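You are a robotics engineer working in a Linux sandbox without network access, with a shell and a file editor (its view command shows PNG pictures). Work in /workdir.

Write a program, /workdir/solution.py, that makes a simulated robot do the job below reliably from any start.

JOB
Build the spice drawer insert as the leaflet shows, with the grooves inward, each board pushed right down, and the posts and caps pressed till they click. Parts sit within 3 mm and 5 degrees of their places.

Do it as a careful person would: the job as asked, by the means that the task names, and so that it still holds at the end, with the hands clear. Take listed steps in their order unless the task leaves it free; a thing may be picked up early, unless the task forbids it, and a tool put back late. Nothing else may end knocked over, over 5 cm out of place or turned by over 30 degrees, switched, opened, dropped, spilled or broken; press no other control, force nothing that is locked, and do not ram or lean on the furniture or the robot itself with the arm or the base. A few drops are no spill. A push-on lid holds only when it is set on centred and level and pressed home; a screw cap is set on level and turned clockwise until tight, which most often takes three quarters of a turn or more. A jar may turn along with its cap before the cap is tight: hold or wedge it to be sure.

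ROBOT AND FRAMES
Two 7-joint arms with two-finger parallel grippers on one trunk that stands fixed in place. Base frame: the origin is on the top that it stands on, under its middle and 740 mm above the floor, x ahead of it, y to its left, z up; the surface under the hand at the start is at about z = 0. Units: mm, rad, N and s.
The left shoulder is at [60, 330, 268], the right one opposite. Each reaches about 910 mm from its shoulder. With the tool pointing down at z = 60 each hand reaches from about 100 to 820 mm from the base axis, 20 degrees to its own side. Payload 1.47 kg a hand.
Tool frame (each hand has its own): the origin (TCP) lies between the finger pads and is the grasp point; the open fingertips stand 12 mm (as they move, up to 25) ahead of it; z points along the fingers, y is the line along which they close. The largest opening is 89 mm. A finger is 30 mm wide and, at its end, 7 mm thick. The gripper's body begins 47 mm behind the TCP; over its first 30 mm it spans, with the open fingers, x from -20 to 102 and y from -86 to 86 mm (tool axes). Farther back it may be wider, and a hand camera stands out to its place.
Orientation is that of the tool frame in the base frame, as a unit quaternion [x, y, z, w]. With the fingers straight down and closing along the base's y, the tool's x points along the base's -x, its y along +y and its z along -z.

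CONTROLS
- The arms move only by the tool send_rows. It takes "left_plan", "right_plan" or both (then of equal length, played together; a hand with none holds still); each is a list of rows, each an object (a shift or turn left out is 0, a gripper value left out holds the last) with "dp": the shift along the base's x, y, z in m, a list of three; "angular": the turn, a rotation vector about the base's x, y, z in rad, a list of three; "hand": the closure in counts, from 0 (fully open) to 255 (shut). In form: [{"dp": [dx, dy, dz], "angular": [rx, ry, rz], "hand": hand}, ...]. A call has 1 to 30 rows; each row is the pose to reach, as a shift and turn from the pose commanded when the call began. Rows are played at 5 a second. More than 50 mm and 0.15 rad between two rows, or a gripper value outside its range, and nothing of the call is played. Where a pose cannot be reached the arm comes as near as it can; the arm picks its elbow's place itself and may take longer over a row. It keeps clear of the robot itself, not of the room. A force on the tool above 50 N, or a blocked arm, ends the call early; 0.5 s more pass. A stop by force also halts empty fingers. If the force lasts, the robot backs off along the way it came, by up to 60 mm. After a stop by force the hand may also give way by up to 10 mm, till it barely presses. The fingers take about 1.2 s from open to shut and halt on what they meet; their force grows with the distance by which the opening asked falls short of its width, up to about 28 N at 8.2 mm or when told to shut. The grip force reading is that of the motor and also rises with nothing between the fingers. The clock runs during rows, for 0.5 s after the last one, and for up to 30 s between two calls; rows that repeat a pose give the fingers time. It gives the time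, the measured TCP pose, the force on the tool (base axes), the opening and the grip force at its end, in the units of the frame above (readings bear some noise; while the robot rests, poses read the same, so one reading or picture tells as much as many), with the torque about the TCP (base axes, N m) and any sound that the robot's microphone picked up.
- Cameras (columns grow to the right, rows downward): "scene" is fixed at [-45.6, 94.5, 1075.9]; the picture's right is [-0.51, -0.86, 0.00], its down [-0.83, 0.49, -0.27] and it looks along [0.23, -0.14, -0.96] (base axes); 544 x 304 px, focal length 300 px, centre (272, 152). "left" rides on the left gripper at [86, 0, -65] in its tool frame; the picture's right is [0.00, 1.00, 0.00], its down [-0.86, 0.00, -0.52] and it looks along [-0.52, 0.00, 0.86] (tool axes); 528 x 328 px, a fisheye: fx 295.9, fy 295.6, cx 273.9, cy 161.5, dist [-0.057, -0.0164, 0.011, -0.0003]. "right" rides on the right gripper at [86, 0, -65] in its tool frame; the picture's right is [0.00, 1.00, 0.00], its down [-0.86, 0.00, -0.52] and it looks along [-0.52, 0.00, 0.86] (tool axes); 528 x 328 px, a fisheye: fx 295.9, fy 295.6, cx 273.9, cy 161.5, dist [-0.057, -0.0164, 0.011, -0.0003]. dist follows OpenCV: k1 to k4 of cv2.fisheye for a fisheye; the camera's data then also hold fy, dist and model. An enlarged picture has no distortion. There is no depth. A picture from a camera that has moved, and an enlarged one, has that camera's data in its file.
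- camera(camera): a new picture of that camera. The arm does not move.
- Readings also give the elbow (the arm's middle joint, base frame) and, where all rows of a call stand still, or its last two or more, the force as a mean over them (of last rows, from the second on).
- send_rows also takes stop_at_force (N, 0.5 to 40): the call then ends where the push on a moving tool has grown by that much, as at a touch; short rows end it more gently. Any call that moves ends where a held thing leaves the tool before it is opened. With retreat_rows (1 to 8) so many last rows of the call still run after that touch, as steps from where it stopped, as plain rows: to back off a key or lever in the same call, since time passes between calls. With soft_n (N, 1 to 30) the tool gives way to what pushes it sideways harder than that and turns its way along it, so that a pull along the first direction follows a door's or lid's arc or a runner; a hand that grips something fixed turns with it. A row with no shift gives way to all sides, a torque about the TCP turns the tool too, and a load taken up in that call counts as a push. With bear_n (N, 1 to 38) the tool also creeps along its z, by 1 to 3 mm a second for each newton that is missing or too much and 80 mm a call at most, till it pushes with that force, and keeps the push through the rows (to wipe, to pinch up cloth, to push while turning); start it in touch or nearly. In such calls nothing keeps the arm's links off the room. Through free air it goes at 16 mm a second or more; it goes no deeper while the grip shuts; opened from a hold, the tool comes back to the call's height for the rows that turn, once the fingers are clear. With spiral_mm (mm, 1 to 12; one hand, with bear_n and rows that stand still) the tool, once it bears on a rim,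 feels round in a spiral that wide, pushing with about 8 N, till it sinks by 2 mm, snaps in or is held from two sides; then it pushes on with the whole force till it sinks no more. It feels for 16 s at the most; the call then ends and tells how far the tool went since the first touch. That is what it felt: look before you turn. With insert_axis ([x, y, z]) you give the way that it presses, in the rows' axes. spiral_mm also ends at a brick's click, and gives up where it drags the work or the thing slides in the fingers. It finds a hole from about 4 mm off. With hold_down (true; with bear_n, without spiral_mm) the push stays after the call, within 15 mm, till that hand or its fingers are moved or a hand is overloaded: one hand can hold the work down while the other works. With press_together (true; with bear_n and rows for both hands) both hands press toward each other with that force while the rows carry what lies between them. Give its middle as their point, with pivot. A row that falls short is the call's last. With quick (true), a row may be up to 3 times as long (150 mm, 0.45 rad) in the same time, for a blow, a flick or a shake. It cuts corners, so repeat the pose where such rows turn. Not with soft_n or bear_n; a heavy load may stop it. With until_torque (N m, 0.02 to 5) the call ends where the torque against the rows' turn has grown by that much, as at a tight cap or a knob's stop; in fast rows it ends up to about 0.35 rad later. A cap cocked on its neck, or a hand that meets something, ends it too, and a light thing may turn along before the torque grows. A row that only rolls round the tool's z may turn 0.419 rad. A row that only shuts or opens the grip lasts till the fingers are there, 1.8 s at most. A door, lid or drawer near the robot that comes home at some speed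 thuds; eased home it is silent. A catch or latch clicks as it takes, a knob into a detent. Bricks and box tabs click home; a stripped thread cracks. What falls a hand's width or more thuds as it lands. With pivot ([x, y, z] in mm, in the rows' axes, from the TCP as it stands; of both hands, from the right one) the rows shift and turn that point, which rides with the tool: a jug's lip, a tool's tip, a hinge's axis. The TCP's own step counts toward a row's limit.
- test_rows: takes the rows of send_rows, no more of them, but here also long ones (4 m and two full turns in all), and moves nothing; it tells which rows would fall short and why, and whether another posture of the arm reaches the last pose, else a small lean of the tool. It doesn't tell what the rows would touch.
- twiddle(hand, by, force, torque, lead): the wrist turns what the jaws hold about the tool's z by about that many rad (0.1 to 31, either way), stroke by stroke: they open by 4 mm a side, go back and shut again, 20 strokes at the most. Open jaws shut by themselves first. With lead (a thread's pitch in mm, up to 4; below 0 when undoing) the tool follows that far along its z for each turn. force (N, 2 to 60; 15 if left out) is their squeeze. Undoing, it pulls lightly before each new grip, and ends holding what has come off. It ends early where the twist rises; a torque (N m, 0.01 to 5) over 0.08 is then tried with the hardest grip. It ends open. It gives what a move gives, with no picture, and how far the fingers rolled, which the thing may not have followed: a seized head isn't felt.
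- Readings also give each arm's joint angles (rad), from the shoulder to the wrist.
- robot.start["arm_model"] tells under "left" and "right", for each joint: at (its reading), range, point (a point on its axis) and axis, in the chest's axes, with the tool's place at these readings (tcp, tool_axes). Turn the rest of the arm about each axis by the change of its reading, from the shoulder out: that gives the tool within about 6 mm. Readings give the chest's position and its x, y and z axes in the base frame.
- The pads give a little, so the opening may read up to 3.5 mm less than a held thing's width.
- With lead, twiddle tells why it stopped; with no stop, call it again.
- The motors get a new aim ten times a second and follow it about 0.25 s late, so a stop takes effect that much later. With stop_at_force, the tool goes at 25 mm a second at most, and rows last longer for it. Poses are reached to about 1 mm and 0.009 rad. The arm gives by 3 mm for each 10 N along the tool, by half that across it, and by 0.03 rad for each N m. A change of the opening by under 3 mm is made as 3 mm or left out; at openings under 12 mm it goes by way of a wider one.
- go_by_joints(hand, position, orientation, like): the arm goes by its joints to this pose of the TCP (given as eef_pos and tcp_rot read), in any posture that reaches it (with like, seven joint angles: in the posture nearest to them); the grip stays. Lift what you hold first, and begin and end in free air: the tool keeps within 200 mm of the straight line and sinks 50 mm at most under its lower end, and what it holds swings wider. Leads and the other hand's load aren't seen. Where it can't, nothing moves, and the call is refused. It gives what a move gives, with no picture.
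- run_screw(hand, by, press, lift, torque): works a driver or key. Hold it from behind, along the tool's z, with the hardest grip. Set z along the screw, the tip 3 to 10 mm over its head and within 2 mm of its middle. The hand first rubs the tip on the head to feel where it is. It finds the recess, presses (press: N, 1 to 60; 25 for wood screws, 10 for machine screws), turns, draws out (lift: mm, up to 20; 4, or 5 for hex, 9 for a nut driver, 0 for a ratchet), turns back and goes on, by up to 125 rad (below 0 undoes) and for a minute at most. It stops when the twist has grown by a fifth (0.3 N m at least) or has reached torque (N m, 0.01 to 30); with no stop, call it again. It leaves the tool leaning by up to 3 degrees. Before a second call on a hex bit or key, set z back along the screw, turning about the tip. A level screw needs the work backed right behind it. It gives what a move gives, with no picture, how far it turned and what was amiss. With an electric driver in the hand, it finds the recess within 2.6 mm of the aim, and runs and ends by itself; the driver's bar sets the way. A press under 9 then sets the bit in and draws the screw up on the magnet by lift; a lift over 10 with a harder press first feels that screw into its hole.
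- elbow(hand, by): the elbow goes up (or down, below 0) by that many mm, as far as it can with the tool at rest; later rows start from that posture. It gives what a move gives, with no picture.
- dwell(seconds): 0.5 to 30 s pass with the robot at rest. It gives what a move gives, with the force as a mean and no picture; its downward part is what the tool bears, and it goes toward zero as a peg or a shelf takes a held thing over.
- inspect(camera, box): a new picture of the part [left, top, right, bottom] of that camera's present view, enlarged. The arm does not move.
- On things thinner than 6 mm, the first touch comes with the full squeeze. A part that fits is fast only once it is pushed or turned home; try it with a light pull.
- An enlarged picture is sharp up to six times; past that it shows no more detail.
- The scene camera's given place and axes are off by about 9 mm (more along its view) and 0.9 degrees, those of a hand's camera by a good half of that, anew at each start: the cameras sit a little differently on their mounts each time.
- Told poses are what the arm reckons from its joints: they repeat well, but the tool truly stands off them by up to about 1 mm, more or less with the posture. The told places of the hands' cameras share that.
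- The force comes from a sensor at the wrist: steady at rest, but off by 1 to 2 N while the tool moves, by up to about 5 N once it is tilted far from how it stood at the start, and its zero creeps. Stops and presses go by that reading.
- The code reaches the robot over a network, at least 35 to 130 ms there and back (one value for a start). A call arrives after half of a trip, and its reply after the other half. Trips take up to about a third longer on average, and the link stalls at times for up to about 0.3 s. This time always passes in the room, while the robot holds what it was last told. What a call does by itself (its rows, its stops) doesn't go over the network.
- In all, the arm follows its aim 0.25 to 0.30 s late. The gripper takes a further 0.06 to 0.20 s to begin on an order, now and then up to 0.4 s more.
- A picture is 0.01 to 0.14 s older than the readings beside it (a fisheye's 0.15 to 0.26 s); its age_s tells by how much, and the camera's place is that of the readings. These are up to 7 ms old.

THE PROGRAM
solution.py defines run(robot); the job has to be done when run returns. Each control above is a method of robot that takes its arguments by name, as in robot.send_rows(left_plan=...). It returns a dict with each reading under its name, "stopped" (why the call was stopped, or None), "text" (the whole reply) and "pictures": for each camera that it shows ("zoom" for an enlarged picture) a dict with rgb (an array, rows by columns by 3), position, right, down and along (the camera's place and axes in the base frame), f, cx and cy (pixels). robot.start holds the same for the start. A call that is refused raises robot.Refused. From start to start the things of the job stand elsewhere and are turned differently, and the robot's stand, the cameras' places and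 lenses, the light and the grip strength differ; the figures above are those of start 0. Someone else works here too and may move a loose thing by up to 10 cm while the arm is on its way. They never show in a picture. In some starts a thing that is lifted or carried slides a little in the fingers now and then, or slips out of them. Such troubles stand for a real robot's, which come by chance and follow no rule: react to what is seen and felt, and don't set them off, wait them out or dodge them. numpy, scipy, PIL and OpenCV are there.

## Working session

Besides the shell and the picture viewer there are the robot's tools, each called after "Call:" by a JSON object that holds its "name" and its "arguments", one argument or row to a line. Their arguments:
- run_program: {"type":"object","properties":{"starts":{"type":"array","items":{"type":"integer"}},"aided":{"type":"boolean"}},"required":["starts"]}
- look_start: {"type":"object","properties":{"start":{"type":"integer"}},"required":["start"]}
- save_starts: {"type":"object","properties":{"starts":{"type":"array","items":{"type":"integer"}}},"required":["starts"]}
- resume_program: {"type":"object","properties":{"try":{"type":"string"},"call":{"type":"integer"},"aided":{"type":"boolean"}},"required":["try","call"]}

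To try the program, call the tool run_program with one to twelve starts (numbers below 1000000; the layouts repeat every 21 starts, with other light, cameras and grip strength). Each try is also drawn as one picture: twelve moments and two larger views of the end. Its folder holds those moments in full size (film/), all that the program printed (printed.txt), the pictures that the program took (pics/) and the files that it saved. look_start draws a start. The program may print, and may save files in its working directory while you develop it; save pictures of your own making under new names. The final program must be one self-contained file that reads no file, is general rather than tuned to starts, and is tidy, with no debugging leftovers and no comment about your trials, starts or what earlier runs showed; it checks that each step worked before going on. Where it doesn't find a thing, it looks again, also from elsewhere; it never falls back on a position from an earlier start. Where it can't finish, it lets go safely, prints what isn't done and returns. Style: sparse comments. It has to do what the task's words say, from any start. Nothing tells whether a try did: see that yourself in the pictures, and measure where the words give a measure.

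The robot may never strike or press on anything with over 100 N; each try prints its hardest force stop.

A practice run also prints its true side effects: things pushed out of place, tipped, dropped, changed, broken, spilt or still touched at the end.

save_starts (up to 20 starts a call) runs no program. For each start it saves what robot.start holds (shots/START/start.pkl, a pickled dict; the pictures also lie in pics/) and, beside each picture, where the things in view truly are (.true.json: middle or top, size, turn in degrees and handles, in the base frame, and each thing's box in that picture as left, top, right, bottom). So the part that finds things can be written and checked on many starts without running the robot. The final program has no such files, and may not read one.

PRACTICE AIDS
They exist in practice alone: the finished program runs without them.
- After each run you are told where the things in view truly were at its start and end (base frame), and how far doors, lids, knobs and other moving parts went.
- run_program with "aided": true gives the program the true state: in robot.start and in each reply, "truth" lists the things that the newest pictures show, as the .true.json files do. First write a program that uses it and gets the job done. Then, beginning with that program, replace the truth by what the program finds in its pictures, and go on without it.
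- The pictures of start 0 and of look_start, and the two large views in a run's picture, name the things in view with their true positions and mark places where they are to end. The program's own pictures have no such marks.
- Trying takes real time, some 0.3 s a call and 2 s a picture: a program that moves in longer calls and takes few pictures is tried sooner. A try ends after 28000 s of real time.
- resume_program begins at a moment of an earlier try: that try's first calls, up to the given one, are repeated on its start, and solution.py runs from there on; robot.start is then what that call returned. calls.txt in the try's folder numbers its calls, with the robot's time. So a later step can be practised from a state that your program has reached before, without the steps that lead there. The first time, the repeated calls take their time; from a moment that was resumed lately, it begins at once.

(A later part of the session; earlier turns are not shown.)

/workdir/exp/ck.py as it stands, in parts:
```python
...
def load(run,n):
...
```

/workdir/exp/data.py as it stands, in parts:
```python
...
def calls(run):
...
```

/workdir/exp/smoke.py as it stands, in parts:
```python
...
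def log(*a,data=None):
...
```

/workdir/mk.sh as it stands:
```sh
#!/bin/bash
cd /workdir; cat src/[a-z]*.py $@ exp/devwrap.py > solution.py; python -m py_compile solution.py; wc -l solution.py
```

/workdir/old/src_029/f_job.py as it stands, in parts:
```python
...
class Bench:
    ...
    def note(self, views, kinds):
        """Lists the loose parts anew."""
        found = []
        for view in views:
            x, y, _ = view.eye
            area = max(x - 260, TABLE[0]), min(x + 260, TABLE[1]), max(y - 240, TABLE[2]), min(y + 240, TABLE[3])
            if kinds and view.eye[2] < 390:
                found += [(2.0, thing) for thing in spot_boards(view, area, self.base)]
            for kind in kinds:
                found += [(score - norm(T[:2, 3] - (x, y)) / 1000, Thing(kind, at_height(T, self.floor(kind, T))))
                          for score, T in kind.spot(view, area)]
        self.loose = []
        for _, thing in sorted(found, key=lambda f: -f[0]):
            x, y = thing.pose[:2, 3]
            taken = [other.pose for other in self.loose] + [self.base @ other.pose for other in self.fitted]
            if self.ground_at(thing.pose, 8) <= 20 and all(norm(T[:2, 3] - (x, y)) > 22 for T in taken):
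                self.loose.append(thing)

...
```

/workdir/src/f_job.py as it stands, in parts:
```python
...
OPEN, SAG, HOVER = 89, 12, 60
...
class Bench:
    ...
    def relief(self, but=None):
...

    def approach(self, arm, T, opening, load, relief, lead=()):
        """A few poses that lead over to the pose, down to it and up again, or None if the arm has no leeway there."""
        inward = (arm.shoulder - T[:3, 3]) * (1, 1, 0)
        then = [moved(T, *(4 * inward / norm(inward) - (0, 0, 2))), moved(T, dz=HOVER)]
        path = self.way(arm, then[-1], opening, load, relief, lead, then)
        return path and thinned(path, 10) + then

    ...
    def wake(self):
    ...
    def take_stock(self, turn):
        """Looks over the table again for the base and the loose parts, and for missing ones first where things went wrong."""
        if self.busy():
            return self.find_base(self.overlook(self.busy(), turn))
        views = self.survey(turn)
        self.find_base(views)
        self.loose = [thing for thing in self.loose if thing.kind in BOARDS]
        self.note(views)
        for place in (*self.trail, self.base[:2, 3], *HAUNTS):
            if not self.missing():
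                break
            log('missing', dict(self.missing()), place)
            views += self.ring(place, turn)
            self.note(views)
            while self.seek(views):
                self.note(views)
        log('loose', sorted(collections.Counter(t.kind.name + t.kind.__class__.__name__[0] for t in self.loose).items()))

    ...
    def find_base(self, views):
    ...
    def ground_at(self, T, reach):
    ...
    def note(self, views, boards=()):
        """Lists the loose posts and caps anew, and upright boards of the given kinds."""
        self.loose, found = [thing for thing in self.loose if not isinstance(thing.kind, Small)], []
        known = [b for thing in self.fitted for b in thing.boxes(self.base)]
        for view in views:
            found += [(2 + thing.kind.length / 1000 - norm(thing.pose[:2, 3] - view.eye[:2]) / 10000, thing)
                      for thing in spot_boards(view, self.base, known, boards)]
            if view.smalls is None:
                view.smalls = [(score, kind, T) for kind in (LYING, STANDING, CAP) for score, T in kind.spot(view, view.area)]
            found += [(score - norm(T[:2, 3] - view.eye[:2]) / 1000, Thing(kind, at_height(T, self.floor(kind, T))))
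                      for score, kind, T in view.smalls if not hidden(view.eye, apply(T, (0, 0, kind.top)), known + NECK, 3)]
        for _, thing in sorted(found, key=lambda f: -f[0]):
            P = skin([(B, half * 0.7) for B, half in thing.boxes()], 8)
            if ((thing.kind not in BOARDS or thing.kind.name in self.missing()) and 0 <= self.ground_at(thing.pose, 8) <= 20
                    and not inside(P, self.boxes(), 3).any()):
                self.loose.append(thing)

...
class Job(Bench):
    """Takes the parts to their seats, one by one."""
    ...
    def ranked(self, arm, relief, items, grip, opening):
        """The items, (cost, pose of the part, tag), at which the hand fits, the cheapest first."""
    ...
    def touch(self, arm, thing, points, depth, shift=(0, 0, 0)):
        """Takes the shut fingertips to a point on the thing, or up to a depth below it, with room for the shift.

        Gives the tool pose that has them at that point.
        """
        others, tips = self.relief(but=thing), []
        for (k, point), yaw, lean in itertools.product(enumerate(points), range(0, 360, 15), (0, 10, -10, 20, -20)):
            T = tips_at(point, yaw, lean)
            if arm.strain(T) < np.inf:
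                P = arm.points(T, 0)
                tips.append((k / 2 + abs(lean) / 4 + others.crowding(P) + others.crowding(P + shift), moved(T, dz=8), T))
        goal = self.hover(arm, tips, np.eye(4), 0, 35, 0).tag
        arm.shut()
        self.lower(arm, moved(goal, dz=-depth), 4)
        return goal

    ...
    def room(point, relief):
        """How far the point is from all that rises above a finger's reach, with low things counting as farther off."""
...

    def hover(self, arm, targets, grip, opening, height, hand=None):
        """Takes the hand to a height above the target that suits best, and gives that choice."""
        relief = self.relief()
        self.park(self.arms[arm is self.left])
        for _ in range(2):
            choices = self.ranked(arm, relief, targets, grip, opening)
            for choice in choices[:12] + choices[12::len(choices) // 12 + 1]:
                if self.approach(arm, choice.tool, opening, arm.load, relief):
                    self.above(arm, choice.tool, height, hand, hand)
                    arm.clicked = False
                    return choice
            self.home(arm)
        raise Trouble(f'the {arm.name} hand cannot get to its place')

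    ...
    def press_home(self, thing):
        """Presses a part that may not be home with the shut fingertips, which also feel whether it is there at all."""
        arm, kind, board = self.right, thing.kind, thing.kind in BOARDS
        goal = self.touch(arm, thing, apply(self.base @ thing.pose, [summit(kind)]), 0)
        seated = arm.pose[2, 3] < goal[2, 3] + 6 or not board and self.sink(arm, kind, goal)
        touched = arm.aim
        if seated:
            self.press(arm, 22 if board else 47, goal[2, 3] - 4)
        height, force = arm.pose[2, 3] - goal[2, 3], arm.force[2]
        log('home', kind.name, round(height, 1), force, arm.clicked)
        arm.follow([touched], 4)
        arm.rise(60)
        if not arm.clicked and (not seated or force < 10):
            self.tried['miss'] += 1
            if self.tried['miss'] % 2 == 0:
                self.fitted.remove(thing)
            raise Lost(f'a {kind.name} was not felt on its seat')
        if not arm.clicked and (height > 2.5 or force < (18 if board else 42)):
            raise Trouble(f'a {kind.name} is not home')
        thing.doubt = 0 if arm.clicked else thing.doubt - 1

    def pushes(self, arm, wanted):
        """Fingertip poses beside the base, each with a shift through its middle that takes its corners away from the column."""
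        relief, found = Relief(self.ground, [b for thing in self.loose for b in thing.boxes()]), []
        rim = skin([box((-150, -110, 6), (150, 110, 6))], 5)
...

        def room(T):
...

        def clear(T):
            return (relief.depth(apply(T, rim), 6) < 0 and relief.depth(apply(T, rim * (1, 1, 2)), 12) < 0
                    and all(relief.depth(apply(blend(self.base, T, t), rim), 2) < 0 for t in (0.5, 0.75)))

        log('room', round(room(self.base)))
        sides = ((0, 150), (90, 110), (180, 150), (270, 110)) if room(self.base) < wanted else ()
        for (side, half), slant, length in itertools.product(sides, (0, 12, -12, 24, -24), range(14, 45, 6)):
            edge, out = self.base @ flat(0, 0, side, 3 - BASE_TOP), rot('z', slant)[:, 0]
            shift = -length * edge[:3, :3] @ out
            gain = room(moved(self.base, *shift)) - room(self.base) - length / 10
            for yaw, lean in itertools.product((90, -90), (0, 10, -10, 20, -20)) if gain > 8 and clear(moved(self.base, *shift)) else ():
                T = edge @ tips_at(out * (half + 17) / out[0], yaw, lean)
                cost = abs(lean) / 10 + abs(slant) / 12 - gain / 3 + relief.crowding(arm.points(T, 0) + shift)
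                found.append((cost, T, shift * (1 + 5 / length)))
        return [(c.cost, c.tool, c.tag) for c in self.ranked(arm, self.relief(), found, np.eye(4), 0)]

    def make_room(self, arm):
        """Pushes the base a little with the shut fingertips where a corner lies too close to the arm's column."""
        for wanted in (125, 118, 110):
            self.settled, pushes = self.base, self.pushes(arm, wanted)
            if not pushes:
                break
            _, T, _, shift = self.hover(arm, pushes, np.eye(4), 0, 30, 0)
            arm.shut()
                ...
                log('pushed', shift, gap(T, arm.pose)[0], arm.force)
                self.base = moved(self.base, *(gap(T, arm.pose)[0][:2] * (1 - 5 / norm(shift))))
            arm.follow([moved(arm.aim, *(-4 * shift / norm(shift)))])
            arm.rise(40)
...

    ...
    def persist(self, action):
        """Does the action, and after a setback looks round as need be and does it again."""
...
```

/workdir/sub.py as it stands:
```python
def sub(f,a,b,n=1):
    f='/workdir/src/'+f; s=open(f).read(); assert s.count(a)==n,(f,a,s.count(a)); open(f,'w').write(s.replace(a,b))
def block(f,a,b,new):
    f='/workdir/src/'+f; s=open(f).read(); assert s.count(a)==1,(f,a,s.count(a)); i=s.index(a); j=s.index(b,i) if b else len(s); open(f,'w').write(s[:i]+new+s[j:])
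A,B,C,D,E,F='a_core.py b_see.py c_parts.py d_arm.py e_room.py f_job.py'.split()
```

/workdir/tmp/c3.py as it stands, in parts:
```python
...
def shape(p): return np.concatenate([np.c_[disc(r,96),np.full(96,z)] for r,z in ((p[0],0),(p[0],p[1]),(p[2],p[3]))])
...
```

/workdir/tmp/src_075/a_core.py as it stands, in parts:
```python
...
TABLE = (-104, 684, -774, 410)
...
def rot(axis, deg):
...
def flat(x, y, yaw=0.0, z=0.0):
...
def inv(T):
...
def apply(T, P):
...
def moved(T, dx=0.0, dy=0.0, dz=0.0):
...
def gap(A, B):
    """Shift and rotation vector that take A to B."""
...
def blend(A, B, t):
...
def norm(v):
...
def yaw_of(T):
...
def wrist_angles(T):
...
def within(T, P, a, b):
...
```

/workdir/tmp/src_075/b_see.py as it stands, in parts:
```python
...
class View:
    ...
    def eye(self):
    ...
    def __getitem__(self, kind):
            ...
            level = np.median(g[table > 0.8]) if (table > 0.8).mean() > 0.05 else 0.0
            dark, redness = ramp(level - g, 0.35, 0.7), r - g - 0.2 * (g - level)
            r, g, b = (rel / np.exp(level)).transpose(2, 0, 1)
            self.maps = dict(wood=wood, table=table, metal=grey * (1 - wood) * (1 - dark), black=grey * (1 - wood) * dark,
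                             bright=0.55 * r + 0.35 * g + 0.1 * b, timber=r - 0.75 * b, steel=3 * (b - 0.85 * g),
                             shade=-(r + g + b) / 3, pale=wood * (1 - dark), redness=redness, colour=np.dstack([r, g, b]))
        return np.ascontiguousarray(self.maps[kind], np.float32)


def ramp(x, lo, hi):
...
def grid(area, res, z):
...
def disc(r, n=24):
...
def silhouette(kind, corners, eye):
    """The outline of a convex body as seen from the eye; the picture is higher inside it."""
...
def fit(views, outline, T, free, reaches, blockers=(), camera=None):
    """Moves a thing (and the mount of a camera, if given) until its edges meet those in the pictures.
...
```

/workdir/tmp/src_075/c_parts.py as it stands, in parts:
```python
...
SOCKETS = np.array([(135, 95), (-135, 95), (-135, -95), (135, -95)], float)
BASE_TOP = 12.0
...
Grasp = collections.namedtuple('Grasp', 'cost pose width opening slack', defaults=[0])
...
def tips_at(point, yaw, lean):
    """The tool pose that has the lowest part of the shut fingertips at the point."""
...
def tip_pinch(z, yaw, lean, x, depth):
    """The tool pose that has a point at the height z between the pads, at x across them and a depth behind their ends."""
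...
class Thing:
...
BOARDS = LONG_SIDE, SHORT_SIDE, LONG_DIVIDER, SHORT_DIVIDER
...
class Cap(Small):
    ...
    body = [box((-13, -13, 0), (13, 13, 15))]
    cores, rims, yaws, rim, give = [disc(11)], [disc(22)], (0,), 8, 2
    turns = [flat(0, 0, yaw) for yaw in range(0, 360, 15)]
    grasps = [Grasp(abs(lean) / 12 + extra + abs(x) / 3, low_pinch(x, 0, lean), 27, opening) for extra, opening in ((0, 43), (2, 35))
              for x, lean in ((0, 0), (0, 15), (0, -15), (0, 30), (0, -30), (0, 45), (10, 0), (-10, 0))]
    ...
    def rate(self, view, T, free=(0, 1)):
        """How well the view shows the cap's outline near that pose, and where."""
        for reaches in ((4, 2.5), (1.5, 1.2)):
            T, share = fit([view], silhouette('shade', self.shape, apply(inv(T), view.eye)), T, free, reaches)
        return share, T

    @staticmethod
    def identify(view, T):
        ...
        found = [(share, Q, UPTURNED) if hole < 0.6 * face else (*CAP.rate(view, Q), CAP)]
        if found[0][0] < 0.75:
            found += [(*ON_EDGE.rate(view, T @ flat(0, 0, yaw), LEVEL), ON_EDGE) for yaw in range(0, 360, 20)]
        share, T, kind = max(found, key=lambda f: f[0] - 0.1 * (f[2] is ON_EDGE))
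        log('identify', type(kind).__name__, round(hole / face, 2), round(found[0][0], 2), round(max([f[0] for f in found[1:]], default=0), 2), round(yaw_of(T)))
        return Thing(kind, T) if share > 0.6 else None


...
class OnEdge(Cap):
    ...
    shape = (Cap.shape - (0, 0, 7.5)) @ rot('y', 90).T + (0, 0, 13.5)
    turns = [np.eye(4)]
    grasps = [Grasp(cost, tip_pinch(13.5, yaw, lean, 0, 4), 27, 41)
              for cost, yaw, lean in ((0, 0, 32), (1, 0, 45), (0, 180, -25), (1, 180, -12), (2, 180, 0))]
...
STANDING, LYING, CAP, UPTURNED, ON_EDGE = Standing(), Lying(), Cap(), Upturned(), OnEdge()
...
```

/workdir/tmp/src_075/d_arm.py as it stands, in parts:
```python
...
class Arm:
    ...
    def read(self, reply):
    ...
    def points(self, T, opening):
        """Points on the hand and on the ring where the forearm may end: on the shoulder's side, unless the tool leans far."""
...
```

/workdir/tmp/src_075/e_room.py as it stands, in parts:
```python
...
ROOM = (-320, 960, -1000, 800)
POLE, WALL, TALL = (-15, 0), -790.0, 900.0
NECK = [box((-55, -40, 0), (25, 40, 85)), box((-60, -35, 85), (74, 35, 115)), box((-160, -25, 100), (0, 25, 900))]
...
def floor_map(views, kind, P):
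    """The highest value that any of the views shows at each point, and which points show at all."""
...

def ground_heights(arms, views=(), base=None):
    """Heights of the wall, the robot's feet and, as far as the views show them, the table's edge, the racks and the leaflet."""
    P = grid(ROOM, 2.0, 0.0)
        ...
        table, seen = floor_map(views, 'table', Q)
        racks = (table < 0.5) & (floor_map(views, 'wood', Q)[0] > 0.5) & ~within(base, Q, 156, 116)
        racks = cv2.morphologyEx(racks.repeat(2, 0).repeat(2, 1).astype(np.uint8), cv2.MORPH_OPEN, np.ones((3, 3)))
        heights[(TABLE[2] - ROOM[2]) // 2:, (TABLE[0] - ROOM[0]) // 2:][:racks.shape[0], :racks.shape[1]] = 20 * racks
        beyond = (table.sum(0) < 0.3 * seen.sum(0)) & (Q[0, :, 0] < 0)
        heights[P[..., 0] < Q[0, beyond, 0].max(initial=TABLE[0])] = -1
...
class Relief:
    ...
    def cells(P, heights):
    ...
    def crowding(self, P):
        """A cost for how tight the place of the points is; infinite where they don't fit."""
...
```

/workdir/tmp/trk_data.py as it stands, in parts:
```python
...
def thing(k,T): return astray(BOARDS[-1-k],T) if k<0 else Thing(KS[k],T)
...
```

```bash
cd /workdir && cat > tmp/ed67.py <<'EOF'
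from sub import *
# caps: outline by colour as well
sub(B,'''            dark, redness = ramp(level - g, 0.35, 0.7), r - g - 0.2 * (g - level)
''','''            dark, redness, blueness = ramp(level - g, 0.35, 0.7), r - g - 0.2 * (g - level), b - g
''',1)
sub(B,'''                             shade=-(r + g + b) / 3, pale=wood * (1 - dark), redness=redness, colour=np.dstack([r, g, b]))
''','''                             shade=-(r + g + b) / 3, soot=blueness - (r + g + b) / 3, pale=wood * (1 - dark),
                             redness=redness, colour=np.dstack([r, g, b]))
''',1)
sub(C,'''    cores, rims, yaws, rim, give = [disc(11)], [disc(22)], (0,), 8, 2
''','''    cores, rims, yaws, rim, give = [disc(11)], [disc(22)], (0,), 8, 2
    contrasts, enough = ('soot', 'colour'), 0.73
''',1)
sub(C,'''        for reaches in ((4, 2.5), (1.5, 1.2)):
            T, share = fit([view], silhouette('shade', self.shape, apply(inv(T), view.eye)), T, free, reaches)
        return share, T
''','''        found = []
        for contrast in self.contrasts:
            Q = T
            for reaches in ((4, 2.5), (1.5, 1.2)):
                Q, share = fit([view], silhouette(contrast, self.shape, apply(inv(Q), view.eye)), Q, free, reaches)
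            found.append((share, Q))
        return max(found, key=lambda f: f[0])
''',1)
sub(C,'''        if found[0][0] < 0.75:
''','''        if found[0][0] < 0.85:
''',1)
sub(C,'''        share, T, kind = max(found, key=lambda f: f[0] - 0.1 * (f[2] is ON_EDGE))
''','''        share, T, kind = max(found, key=lambda f: f[0] - 0.1 * (f[2] is ON_EDGE) + (f[0] > f[2].enough))
''',1)
sub(C,'''        return Thing(kind, T) if share > 0.6 else None
''','''        return Thing(kind, T) if share > kind.enough else None
''',1)
sub(C,'''    turns = [np.eye(4)]
    grasps = [Grasp(cost, tip_pinch(13.5''','''    turns, contrasts, enough = [np.eye(4)], ('shade',), 0.6
    grasps = [Grasp(cost, tip_pinch(13.5''',1)
# racks
sub(E,'''def ground_heights(arms, views=(), base=None):
''','''def spot_racks(views, base):
    """A map of the room: above 0 where the views show a rack or a board in it, 0 where they show neither, else below 0."""
    P = grid(TABLE, 4.0, 5.0) + (1, 1, 0)
    table, seen = floor_map(views, 'table', P)
    racks = (table < 0.5) & (floor_map(views, 'wood', P)[0] > 0.5) & ~within(base, P, 156, 116)
    racks, seen = (cells.repeat(2, 0).repeat(2, 1).astype(np.uint8) for cells in (racks, seen))
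    shown = np.full(grid(ROOM, 2.0, 0.0).shape[:2], -1.0)
    window = shown[(TABLE[2] - ROOM[2]) // 2:, (TABLE[0] - ROOM[0]) // 2:][:racks.shape[0], :racks.shape[1]]
    window += seen + cv2.morphologyEx(racks, cv2.MORPH_OPEN, np.ones((3, 3)))
    return shown


def ground_heights(arms, views=(), base=None):
''',1)
sub(E,'''        racks = (table < 0.5) & (floor_map(views, 'wood', Q)[0] > 0.5) & ~within(base, Q, 156, 116)
        racks = cv2.morphologyEx(racks.repeat(2, 0).repeat(2, 1).astype(np.uint8), cv2.MORPH_OPEN, np.ones((3, 3)))
        heights[(TABLE[2] - ROOM[2]) // 2:, (TABLE[0] - ROOM[0]) // 2:][:racks.shape[0], :racks.shape[1]] = 20 * racks
''','''        heights[spot_racks(views, base) > 0] = RACK
''',1)
sub(E,'''POLE, WALL, TALL = (-15, 0), -790.0, 900.0''','''POLE, WALL, TALL, RACK = (-15, 0), -790.0, 900.0, 20.0''',1)
sub(F,'''0 <= self.ground_at(thing.pose, 8) <= 20''','''0 <= self.ground_at(thing.pose, 8) <= RACK''',1)
sub(F,'''        self.find_base(views)
        self.loose = [thing for thing in self.loose if thing.kind in BOARDS]
''','''        self.find_base(views)
        self.ground[(self.ground == RACK) & (spot_racks(views, self.base) == 0)] = 0
        self.loose = [thing for thing in self.loose if thing.kind in BOARDS]
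''',1)
# leeway for pressing
sub(F,'''    def approach(self, arm, T, opening, load, relief, lead=()):
        """A few poses that lead over to the pose, down to it and up again, or None if the arm has no leeway there."""
        inward = (arm.shoulder - T[:3, 3]) * (1, 1, 0)
        then = [moved(T, *(4 * inward / norm(inward) - (0, 0, 2))), moved(T, dz=HOVER)]
''','''    def approach(self, arm, T, opening, load, relief, lead=(), depth=2):
        """A few poses that lead over to the pose, down to it and up again, or None if the arm has no leeway there.

        As the arm gives, it has to reach well below the pose to press a post or a cap.
        """
        inward, depth = (arm.shoulder - T[:3, 3]) * (1, 1, 0), 12 if load and load.kind in (STANDING, CAP) else depth
        then = [moved(T, *(4 * inward / norm(inward) - (0, 0, depth))), moved(T, dz=HOVER)]
''',1)
sub(F,'''    def hover(self, arm, targets, grip, opening, height, hand=None):''','''    def hover(self, arm, targets, grip, opening, height, hand=None, depth=2):''',1)
sub(F,'''                if self.approach(arm, choice.tool, opening, arm.load, relief):''','''                if self.approach(arm, choice.tool, opening, arm.load, relief, depth=depth):''',1)
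sub(F,'''        goal = self.hover(arm, tips, np.eye(4), 0, 35, 0).tag''','''        goal = self.hover(arm, tips, np.eye(4), 0, 35, 0, 20).tag''',1)
sub(F,'''(not seated or force < 10)''','''(not seated or force < 6)''',1)
sub(F,'''itertools.product(enumerate(points), range(0, 360, 15), (0, 10, -10, 20, -20)):''','''itertools.product(enumerate(points), range(0, 360, 15), LEANS):''',1)
# pushes that also turn the base
sub(F,'''        """Fingertip poses beside the base, each with a shift through its middle that takes its corners away from the column."""
''','''        """Fingertip poses beside the base, each with a shift that takes its corners away from the column, and where it then lies.

        A push that passes its middle also turns it, as friction has it.
        """
''',1)
sub(F,'''        def clear(T):
            return (relief.depth(apply(T, rim), 6) < 0 and relief.depth(apply(T, rim * (1, 1, 2)), 12) < 0
                    and all(relief.depth(apply(blend(self.base, T, t), rim), 2) < 0 for t in (0.5, 0.75)))
''','''        def clear(T):
            return (relief.depth(apply(T, rim), 6) < 0 and relief.depth(apply(T, rim * (1, 1, 2)), 12) < 0
                    and all(relief.depth(apply(blend(self.base, T, t), rim), 2) < 0 for t in (0.5, 0.75)))
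''',1)
sub(F,'''        for (side, half), slant, length in itertools.product(sides, (0, 12, -12, 24, -24), range(14, 45, 6)):
            edge, out = self.base @ flat(0, 0, side, 3 - BASE_TOP), rot('z', slant)[:, 0]
            shift = -length * edge[:3, :3] @ out
            gain = room(moved(self.base, *shift)) - room(self.base) - length / 10
            for yaw, lean in itertools.product((90, -90), (0, 10, -10, 20, -20)) if gain > 8 and clear(moved(self.base, *shift)) else ():
                T = edge @ tips_at(out * (half + 17) / out[0], yaw, lean)
                cost = abs(lean) / 10 + abs(slant) / 12 - gain / 3 + relief.crowding(arm.points(T, 0) + shift)
                found.append((cost, T, shift * (1 + 5 / length)))
        return [(c.cost, c.tool, c.tag) for c in self.ranked(arm, self.relief(), found, np.eye(4), 0)]
''','''        for (side, half), aside, slant, length in itertools.product(sides, range(-75, 76, 25), (0, 18, -18), range(9, 45, 5)):
            spot, way = self.base @ flat(0, 0, side) @ flat(half, aside), -rot('z', slant)[:, 0]
            turn = np.degrees(length * (half * way[1] - aside * way[0]) / (140 ** 2 + half ** 2 + aside ** 2))
            after = spot @ flat(*(length * way[:2]), turn) @ inv(spot) @ self.base
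            gain, shift = room(after) - room(self.base) - length / 10, (length + 10) * spot[:3, :3] @ way
            for yaw, lean in itertools.product((90, -90), LEANS) if gain > 6 and clear(after) else ():
                T = spot @ tips_at((7, 0, 3 - BASE_TOP) - 10 * way, yaw, lean)
                cost = abs(lean) / 10 + abs(slant) / 18 + abs(turn) / 2 - gain / 3 + relief.crowding(arm.points(T, 0) + shift)
                found.append((cost, T, (shift, after)))
        return [(c.cost, c.tool, c.tag) for c in self.ranked(arm, self.relief(), found, np.eye(4), 0)]
''',1)
sub(F,'''        for wanted in (125, 118, 110):''','''        for wanted in (125, 122, 116):''',1)
sub(F,'''            _, T, _, shift = self.hover(arm, pushes''','''            _, T, _, (shift, after) = self.hover(arm, pushes''',1)
sub(F,'''                self.base = moved(self.base, *(gap(T, arm.pose)[0][:2] * (1 - 5 / norm(shift))))
''','''                self.base = blend(self.base, after, norm(gap(T, arm.pose)[0]) / norm(shift))
''',1)
EOF
python tmp/ed67.py; sed -n 1,14p src/f_job.py; grep -n "def flat" -A4 src/a_core.py; grep -n "def blend" -A5 src/a_core.py; grep -n "LEANS" src/*.py exp/devwrap.py | head
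```

```text
# ---------------------------------------------------------------- the bench

OPEN, SAG, HOVER = 89, 12, 60
POSTURE = (0, -0.4, 0, 2.0, 0, 1.5, -1.57)
SURVEY = {'right': [((310, -180, 440), -90, 24), ((335, 75, 370), -90, 24), ((300, -445, 350), -90, 24),
                    ((440, -510, 400), -100, 8), ((140, -590, 400), -160, 24)],
          'left': [((150, 160, 420), 70, 24), ((440, 190, 420), 90, 24)]}
CALIBRATION = {'right': [((70, -90, 300), -60, 30), ((-60, -10, 290), -25, 0), ((0, 130, 300), -90, 0),
                         ((0, 80, 230), -100, 35), ((110, 0, 260), -175, 0), ((60, 20, 210), -100, 35)],
               'left': [((-40, 110, 300), 20, 20), ((0, 60, 240), 90, 35), ((-20, 130, 300), -90, 0),
                        ((90, 20, 280), 170, 10)]}
RING_VIEWS = (-60, 50), (-60, 0), (0, 0), (60, 0), (60, 50), (0, 45)
HAUNTS = (340, -470), (360, 130), (230, 250), (60, 130), (90, -160), (130, -590)

52:def flat(x, y, yaw=0.0, z=0.0):
53-    return frame((x, y, z), rot('z', yaw))
54-
55-
56-def inv(T):
87:def blend(A, B, t):
88-    d, w = gap(A, B)
89-    return frame(A[:3, 3] + t * d, Rotation.from_rotvec(t * w).as_matrix() @ A[:3, :3])
90-
91-
92-def nudged(T, v):
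src/f_job.py:540:        for (k, point), yaw, lean in itertools.product(enumerate(points), range(0, 360, 15), LEANS):
src/f_job.py:894:            for yaw, lean in itertools.product((90, -90), LEANS) if gain > 6 and clear(after) else ():
```

```bash
cd /workdir && cat > tmp/ed68.py <<'EOF'
from sub import *
sub(F,'''RING_VIEWS = (-60, 50), (-60, 0), (0, 0), (60, 0), (60, 50), (0, 45)
''','''RING_VIEWS = (-60, 50), (-60, 0), (0, 0), (60, 0), (60, 50), (0, 45)
TIP_LEANS = 0, 10, -10, 20, -20, 30, -30
''',1)
s=open(F).read(); s=s.replace('15), LEANS)','15), TIP_LEANS)').replace('-90), LEANS)','-90), TIP_LEANS)'); open(F,'w').write(s)
EOF
python tmp/ed68.py; cat > tmp/t1.py <<'EOF'
exec(open('/workdir/exp/ck.py').read())
def room(job,T): return norm(apply(T,np.c_[SOCKETS,np.zeros(4)])[:,:2]-job.right.shoulder[:2]).min()
for run,n in (('075_start92',84),('075_start92',129),('075_start91',None),('075_start86',None),('065_start73',None),('072_start39',None),('072_start81',None)):
    n=n or min(int(f.split('ck_')[1][:-4]) for f in glob.glob(f'runs/{run}/ck_*'))
    job,cs=load(run,n); t=time.time(); P=job.pushes(job.right,125); print(run,job.base[:2,3],round(yaw_of(job.base)),'room',round(room(job,job.base)),len(P),round(time.time()-t,1),'s')
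    for c,T,(sh,after) in P[:12:3]: print('  ',round(c,1),T[:3,3],np.round(wrist_angles(T)),sh,'turn',round(yaw_of(after)-yaw_of(job.base),1),'room',round(room(job,after)))
EOF
python tmp/t1.py
```

```text
Traceback (most recent call last):
  File "/workdir/tmp/ed68.py", line 6, in <module>
    s=open(F).read(); s=s.replace('15), LEANS)','15), TIP_LEANS)').replace('-90), LEANS)','-90), TIP_LEANS)'); open(F,'w').write(s)
      ~~~~^^^
FileNotFoundError: [Errno 2] No such file or directory: 'f_job.py'
Traceback (most recent call last):
  File "/workdir/tmp/t1.py", line 5, in <module>
    job,cs=load(run,n); t=time.time(); P=job.pushes(job.right,125); print(run,job.base[:2,3],round(yaw_of(job.base)),'room',round(room(job,job.base)),len(P),round(time.time()-t,1),'s')
                                         ~~~~~~~~~~^^^^^^^^^^^^^^^
  File "/workdir/src/f_job.py", line 895, in pushes
    for yaw, lean in itertools.product((90, -90), LEANS) if gain > 6 and clear(after) else ():
                                                  ^^^^^
NameError: name 'LEANS' is not defined. Did you mean: 'LENS'?
```

```bash
cd /workdir && sed -i 's/15), LEANS)/15), TIP_LEANS)/; s/-90), LEANS)/-90), TIP_LEANS)/' src/f_job.py && grep -c TIP_LEANS src/f_job.py && python tmp/t1.py
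```

```text
3
075_start92 [ 251.06 -188.02] 87 room 90 484 1.2 s
   -8.1 [ 123.61 -202.82   31.91] [-93. -30.  -0.] [ 50.42 -19.33   0.  ] turn 4.5 room 139
   -6.6 [ 123.61 -202.82   31.91] [-93. -30.  -0.] [ 45.75 -17.54   0.  ] turn 4.0 room 133
   -5.7 [ 121.67 -230.85   31.91] [-93. -30.  -0.] [43.94 -2.28  0.  ] turn 2.8 room 128
   -5.2 [ 122.97 -205.89   31.91] [-93. -30.  -0.] [38.95 -2.02  0.  ] turn 1.3 room 121
075_start92 [ 271.22 -188.7 ] 87 room 110 55 0.4 s
   0.7 [ 146.89 -139.14   30.35] [-93. -10.   0.] [17.78 -6.71  0.  ] turn -0.2 room 118
   1.2 [ 142.68 -229.12   31.91] [-93. -30.  -0.] [22.45 -8.47  0.  ] turn 1.9 room 126
   1.4 [ 147.12 -134.25   31.56] [-93. -20.   0.] [17.78 -6.71  0.  ] turn -0.2 room 118
   1.9 [ 145.01 -179.18   31.91] [-93. -30.  -0.] [17.78 -6.71  0.  ] turn 0.6 room 120
075_start91 [ 276.37 -191.26] 176 room 92 724 1.5 s
   -7.3 [ 259.12 -317.43   30.35] [176. -10.  -0.] [ 3.35 53.9   0.  ] turn 0.0 room 124
   -5.4 [ 293.45 -319.56   28.3 ] [176.  -0.  -0.] [ 3.35 53.9   0.  ] turn 1.9 room 119
   -4.8 [ 211.04 -313.96   31.56] [176. -20.  -0.] [19.84 50.22  0.  ] turn -1.0 room 132
   -4.5 [ 293.45 -319.56   28.3 ] [176.  -0.  -0.] [ 3.04 48.91  0.  ] turn 1.7 room 116
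075_start86 [ 275.68 -169.1 ] 81 room 109 986 1.1 s
   -9.4 [ 148.82 -157.98   30.35] [-99. -10.  -0.] [53.3  -8.67  0.  ] turn 0.0 room 148
   -8.0 [ 150.41 -148.19   31.91] [-99. -30.  -0.] [53.3  -8.67  0.  ] turn 0.0 room 148
   -7.7 [ 146.39 -172.87   31.91] [-99. -30.  -0.] [53.3  -8.67  0.  ] turn 1.9 room 152
   -7.1 [ 153.81 -130.34   30.35] [-99. -10.  -0.] [ 48.01 -24.72   0.  ] turn 0.8 room 143
065_start73 [ 281.23 -167.3 ] 87 room 123 1212 1.3 s
   -5.5 [ 154.18 -164.26   31.56] [-93. -20.   0.] [38.93 -2.31  0.  ] turn 0.0 room 151
   -5.3 [ 155.37 -144.18   30.35] [-93. -10.   0.] [43.92 -2.61  0.  ] turn -1.5 room 151
   -5.1 [ 158.09 -106.79   28.3 ] [-93.  -0.  -0.] [ 50.28 -19.7    0.  ] turn -1.0 room 157
   -5.0 [ 154.18 -164.26   31.56] [-93. -20.   0.] [53.9 -3.2  0. ] turn 0.0 room 165
072_start39 [ 292.08 -187.63] 78 room 115 845 1.1 s
   -7.8 [ 166.88 -165.85   31.56] [-102.  -20.    0.] [ 47.95 -10.11   0.  ] turn 0.0 room 151
   -6.7 [ 166.88 -165.85   31.56] [-102.  -20.    0.] [43.05 -9.07  0.  ] turn 0.0 room 146
   -6.6 [ 165.87 -170.63   30.35] [-102.  -10.    0.] [43.05 -9.07  0.  ] turn 0.0 room 146
   -5.9 [ 162.76 -185.39   31.91] [-102.  -30.   -0.] [43.05 -9.07  0.  ] turn 1.5 room 149
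072_start81 [ 290.99 -188.29] 78 room 114 797 1.1 s
   -8.1 [ 165.8  -166.42   31.56] [-102.  -20.   -0.] [ 47.94 -10.13   0.  ] turn 0.0 room 150
   -7.1 [ 160.63 -190.88   31.56] [-102.  -20.   -0.] [ 47.94 -10.13   0.  ] turn 1.7 room 153
   -6.7 [ 160.63 -190.88   31.56] [-102.  -20.   -0.] [43.05 -9.1   0.  ] turn 1.5 room 148
   -6.3 [ 161.67 -185.96   31.91] [-102.  -30.   -0.] [ 47.94 -10.13   0.  ] turn 1.7 room 153
```

```bash
cd /workdir && cat exp/x_room2.py | head -30; cat > exp/x_room3.py <<'EOF'


# ---- harness: make room only
def _hb(job):
    job.wake(); job.persist(job.get_to_know); job.ready=True
    job.persist(lambda _: job.make_room(job.right))
    log('ROOM',norm(apply(job.base,np.c_[SOCKETS,np.zeros(4)])[:,:2]-job.right.shoulder[:2]).min())
Job.build=_hb; Job.finish=lambda job: None
EOF
./mk.sh && timeout 250 python -u exp/smoke.py runs/024_start9 82 2>&1 | tail -2; ./mk.sh exp/x_room3.py
```

```text
def _st(self):
    arm=self.right; goal=self.roomiest(arm); shift=gap(self.base,goal)[0]
    T=frame(apply(self.base,(0,0,TIP+3)),wrist(-150))
    T=self.hover(arm,[(0,T,None)],np.eye(4),0,12,0).tool
    arm.shut(); self.lower(arm,moved(T,dz=-6),3); arm.send([arm.aim]*3,bear_n=20)
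    for k in range(7):
        try: arm.follow([moved(arm.aim,*(shift/7))],3,bear_n=20)
        except Trouble as e: log('T',e)
        r=arm.robot.camera(camera='scene')
        log('at',arm.pose[:3,3],arm.force,arm.joints,[(t['centre'],t['yaw']) for t in r['truth'] if 'base' in t['name']])
    arm.rise(30)
    self.fitted=[Thing(k,T) for k,T in STEPS]
Job.step=_st
Job.finish=lambda self: None
2343 solution.py
ok 17 701 calls 12 s
2351 solution.py
```

Call:
{"name": "run_program", "arguments": {
  "starts": [8,29,7],
  "aided": true
}}

```text
start 8: the program ran to its end; ended at 145 s after 104 calls; force stops 0; side effects: none; picture: runs/076_start8/film.png
truly, at the start (base frame, mm): insert base middle [250.0, -188.0, 6.0], turned -93.0 degrees; long side middle [310.0, 55.0, 28.0], turned 0.0 degrees; short side middle [275.0, -380.0, 28.0], turned 0.0 degrees; long divider middle [310.0, 125.0, 25.0], turned 0.0 degrees; long side middle [310.0, 20.0, 28.0], turned 0.0 degrees; short side middle [275.0, -415.0, 28.0], turned -180.0 degrees; long divider middle [310.0, 90.0, 25.0], turned 0.0 degrees; short divider middle [275.0, -450.0, 25.0], turned 0.0 degrees; short divider middle [275.0, -485.0, 25.0], turned 0.0 degrees; short divider middle [275.0, -520.0, 25.0], turned 0.0 degrees; corner post middle [200.0, 190.0, 39.0], turned -90.0 degrees; post cap middle [237.0, -642.0, 8.0], turned -116.0 degrees; corner post middle [219.0, 272.0, 11.0], turned -13.0 degrees; post cap middle [361.0, -646.0, 8.0], turned 80.0 degrees; corner post middle [322.0, 245.0, 11.0], turned -6.0 degrees; post cap middle [404.0, -567.0, 8.0], turned -125.0 degrees
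truly, at the end (base frame, mm): insert base middle [289.0, -192.0, 6.0], turned -90.0 degrees; long side middle [310.0, 55.0, 28.0], turned 0.0 degrees; short side middle [275.0, -380.0, 28.0], turned 0.0 degrees; long divider middle [310.0, 125.0, 25.0], turned 0.0 degrees; long side middle [310.0, 20.0, 28.0], turned 0.0 degrees; short side middle [275.0, -415.0, 28.0], turned -180.0 degrees; long divider middle [310.0, 90.0, 25.0], turned 0.0 degrees; short divider middle [275.0, -450.0, 25.0], turned 0.0 degrees; short divider middle [275.0, -485.0, 25.0], turned 0.0 degrees; short divider middle [275.0, -520.0, 25.0], turned 0.0 degrees; corner post middle [200.0, 190.0, 39.0], turned -90.0 degrees; post cap middle [237.0, -642.0, 8.0], turned -116.0 degrees; corner post middle [219.0, 272.0, 11.0], turned -13.0 degrees; post cap middle [361.0, -646.0, 8.0], turned 80.0 degrees; corner post middle [322.0, 245.0, 11.0], turned -6.0 degrees; post cap middle [404.0, -567.0, 8.0], turned -125.0 degrees

start 29: the program ran to its end; ended at 155 s after 104 calls; force stops 0; side effects: none; picture: runs/076_start29/film.png
truly, at the start (base frame, mm): insert base middle [250.0, -188.0, 6.0], turned -93.0 degrees; long side middle [310.0, 55.0, 28.0], turned 0.0 degrees; short side middle [275.0, -380.0, 28.0], turned 0.0 degrees; long divider middle [310.0, 125.0, 25.0], turned 0.0 degrees; long side middle [310.0, 20.0, 28.0], turned 0.0 degrees; short side middle [275.0, -415.0, 28.0], turned -180.0 degrees; long divider middle [310.0, 90.0, 25.0], turned 0.0 degrees; short divider middle [275.0, -450.0, 25.0], turned 0.0 degrees; short divider middle [275.0, -485.0, 25.0], turned 0.0 degrees; short divider middle [275.0, -520.0, 25.0],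 turned 0.0 degrees; corner post middle [200.0, 190.0, 39.0], turned -90.0 degrees; post cap middle [237.0, -642.0, 8.0], turned -116.0 degrees; corner post middle [219.0, 272.0, 11.0], turned -13.0 degrees; post cap middle [361.0, -646.0, 8.0], turned 80.0 degrees; corner post middle [322.0, 245.0, 11.0], turned -6.0 degrees; post cap middle [404.0, -567.0, 8.0], turned -125.0 degrees
truly, at the end (base frame, mm): insert base middle [286.0, -192.0, 6.0], turned -90.0 degrees; long side middle [310.0, 55.0, 28.0], turned 0.0 degrees; short side middle [275.0, -380.0, 28.0], turned 0.0 degrees; long divider middle [310.0, 125.0, 25.0], turned 0.0 degrees; long side middle [310.0, 20.0, 28.0], turned 0.0 degrees; short side middle [275.0, -415.0, 28.0], turned -180.0 degrees; long divider middle [310.0, 90.0, 25.0], turned 0.0 degrees; short divider middle [275.0, -450.0, 25.0], turned 0.0 degrees; short divider middle [275.0, -485.0, 25.0], turned 0.0 degrees; short divider middle [275.0, -520.0, 25.0], turned 0.0 degrees; corner post middle [200.0, 190.0, 39.0], turned -90.0 degrees; post cap middle [237.0, -642.0, 8.0], turned -116.0 degrees; corner post middle [219.0, 272.0, 11.0], turned -13.0 degrees; post cap middle [361.0, -646.0, 8.0], turned 80.0 degrees; corner post middle [322.0, 245.0, 11.0], turned -6.0 degrees; post cap middle [404.0, -567.0, 8.0], turned -125.0 degrees

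start 7: the program ran to its end; ended at 148 s after 102 calls; force stops 0; side effects: none; picture: runs/076_start7/film.png
truly, at the start (base frame, mm): insert base middle [276.0, -190.0, 6.0], turned -4.0 degrees; long side middle [310.0, 55.0, 28.0], turned 0.0 degrees; short side middle [275.0, -380.0, 28.0], turned 0.0 degrees; long divider middle [310.0, 125.0, 25.0], turned 0.0 degrees; long side middle [310.0, 20.0, 28.0], turned 0.0 degrees; short side middle [275.0, -415.0, 28.0], turned -180.0 degrees; long divider middle [310.0, 90.0, 25.0], turned 0.0 degrees; short divider middle [275.0, -450.0, 25.0], turned 0.0 degrees; short divider middle [275.0, -485.0, 25.0], turned 0.0 degrees; short divider middle [275.0, -520.0, 25.0], turned 0.0 degrees; corner post middle [7.0, 148.0, 11.0], turned -108.0 degrees; post cap middle [265.0, -690.0, 8.0], turned -65.0 degrees; corner post middle [198.0, 312.0, 11.0], turned -141.0 degrees; post cap middle [179.0, -569.0, 8.0], turned -78.0 degrees; corner post middle [318.0, 322.0, 11.0], turned -166.0 degrees; post cap middle [270.0, -570.0, 8.0], turned -166.0 degrees
truly, at the end (base frame, mm): insert base middle [279.0, -147.0, 6.0], turned -4.0 degrees; long side middle [310.0, 55.0, 28.0], turned 0.0 degrees; short side middle [275.0, -380.0, 28.0], turned 0.0 degrees; long divider middle [310.0, 125.0, 25.0], turned 0.0 degrees; long side middle [310.0, 20.0, 28.0], turned 0.0 degrees; short side middle [275.0, -415.0, 28.0], turned -180.0 degrees; long divider middle [310.0, 90.0, 25.0], turned 0.0 degrees; short divider middle [275.0, -450.0, 25.0], turned 0.0 degrees; short divider middle [275.0, -485.0, 25.0], turned 0.0 degrees; short divider middle [275.0, -520.0, 25.0], turned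 0.0 degrees; corner post middle [7.0, 148.0, 11.0], turned -108.0 degrees; post cap middle [265.0, -690.0, 8.0], turned -65.0 degrees; corner post middle [198.0, 312.0, 11.0], turned -141.0 degrees; post cap middle [179.0, -569.0, 8.0], turned -78.0 degrees; corner post middle [318.0, 322.0, 11.0], turned -166.0 degrees; post cap middle [270.0, -570.0, 8.0], turned -166.0 degrees
```

```bash
cd /workdir; grep -h "room\|pushed\|base\|ROOM\|SETB\|STOP\|leant" runs/076_*/log.txt | cut -c1-140; cat > tmp/t1.py <<'EOF'
exec(open('/workdir/exp/data.py').read())
for r in sorted(glob.glob('runs/076_*')):
    cs=calls(r); seen={}
    for c in cs:
        if isinstance(c[2],dict):
            for t in c[2].get('truth') or []:
                if 'leaflet' in t['name']: seen[tuple(np.round(t['centre']))]=t['yaw']
    print(r,seen)
EOF
python tmp/t1.py
```

```text
84 110s room 90
90 141s pushed [ 45.7  -17.67   0.  ] [ 45.76 -17.58  -0.33] [-2.   0.4 -0.4]
104 154s base [0.65 2.98 0.  ] -0.9 [1.0, 1.0, 1.0, 1.0]
104 154s room 132
104 154s ROOM 131.8639998605597
82 102s room 92
88 133s pushed [ 3.41 53.89  0.  ] [ 3.23 54.23  0.34] [-1.2 -1.5  0.1]
102 148s base [-0.01 -1.11  0.  ] -0.1 [1.0, 1.0, 1.0, 1.0]
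102 148s room 125
102 148s ROOM 124.58674955771383
84 102s room 90
90 132s pushed [ 50.39 -19.41   0.  ] [ 50.49 -19.32  -0.31] [-2.   0.5 -0.3]
104 145s base [-0.43  3.31  0.  ] -1.1 [1.0, 1.0, 1.0, 1.0]
104 145s room 136
104 145s ROOM 135.80915283431116
runs/076_start29 {}
runs/076_start7 {}
runs/076_start8 {(np.float64(533.0), np.float64(-235.0), np.float64(133.0)): -79.0}
```

```bash
cd /workdir && sed -i 's/(140 \*\* 2 + half/(160 ** 2 + half/' src/f_job.py; for r in runs/075_*; do echo $r $(tail -1 $r/log.txt) $(stat -c %y $r/log.txt | cut -c12-19); done; grep -n "STEP 1[3-6]" runs/075_start86/log.txt | cut -c1-60; sed -n 1,40p exp/x_late.py
```

```text
runs/075_start104 1290 1500s real 2389 s, cpu 101 s 02:22:29
runs/075_start119 934 1163s real 1866 s, cpu 49 s 02:13:25
runs/075_start125 1409 1824s real 2643 s, cpu 183 s 02:26:17
runs/075_start86 1182 1422s real 2185 s, cpu 100 s 02:19:05
runs/075_start87 975 1241s real 1985 s, cpu 51 s 02:15:42
runs/075_start88 1000 1196s real 1913 s, cpu 51 s 02:13:45
runs/075_start89 1051 1178s real 1943 s, cpu 50 s 02:14:42
runs/075_start90 1697 2020s real 2855 s, cpu 183 s 02:29:30
runs/075_start91 1014 1213s real 1990 s, cpu 53 s 02:15:26
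runs/075_start92 3369 2501s real 4824 s, cpu 196 s 03:02:19
runs/075_start93 1205 1515s real 2332 s, cpu 125 s 02:20:47
runs/075_start98 1027 1291s real 2101 s, cpu 52 s 02:17:42
268:793 954s STEP 13 cap
287:831 998s STEP 14 cap
298:845 1012s STEP 14 cap
306:892 1067s STEP 14 cap
321:923 1116s STEP 15 cap
330:992 1181s STEP 15 cap
346:1026 1234s STEP 16 cap
357:1040 1249s STEP 16 cap
362:1049 1255s STEP 16 cap
374:1080 1298s STEP 16 cap
385:1142 1360s STEP 16 cap


# ---- harness: let go of parts over their seats
LATE={'p':0.08,'left':5}
def _letgo(arm,where):
    if arm.load and LATE['left']>0 and RNG2.random()<LATE['p']:
        LATE['left']-=1; name=arm.load.kind.name; arm.load=None
        arm.open_to(min(arm.width+12,88)); log('DROPPED',name,where,arm.pose[:3,3])
        raise Lost(f'a {name} was let go')
def _wrap(name,only=lambda arm: True):
    f=getattr(Job,name)
    def g(job,arm,*a):
        if arm.load and only(arm): _letgo(arm,name)
        return f(job,arm,*a)
    setattr(Job,name,g)
_wrap('sink'); _wrap('slide'); _wrap('rub'); _wrap('align',lambda arm: isinstance(arm.load.kind,Small))
_init5=Job.__init__
def _init6(job,robot):
    global RNG2
    _init5(job,robot)
    RNG2=np.random.default_rng(int(abs(job.left.pose[0,3]*1000+job.right.pose[1,3]*10)))
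Job.__init__=_init6
```

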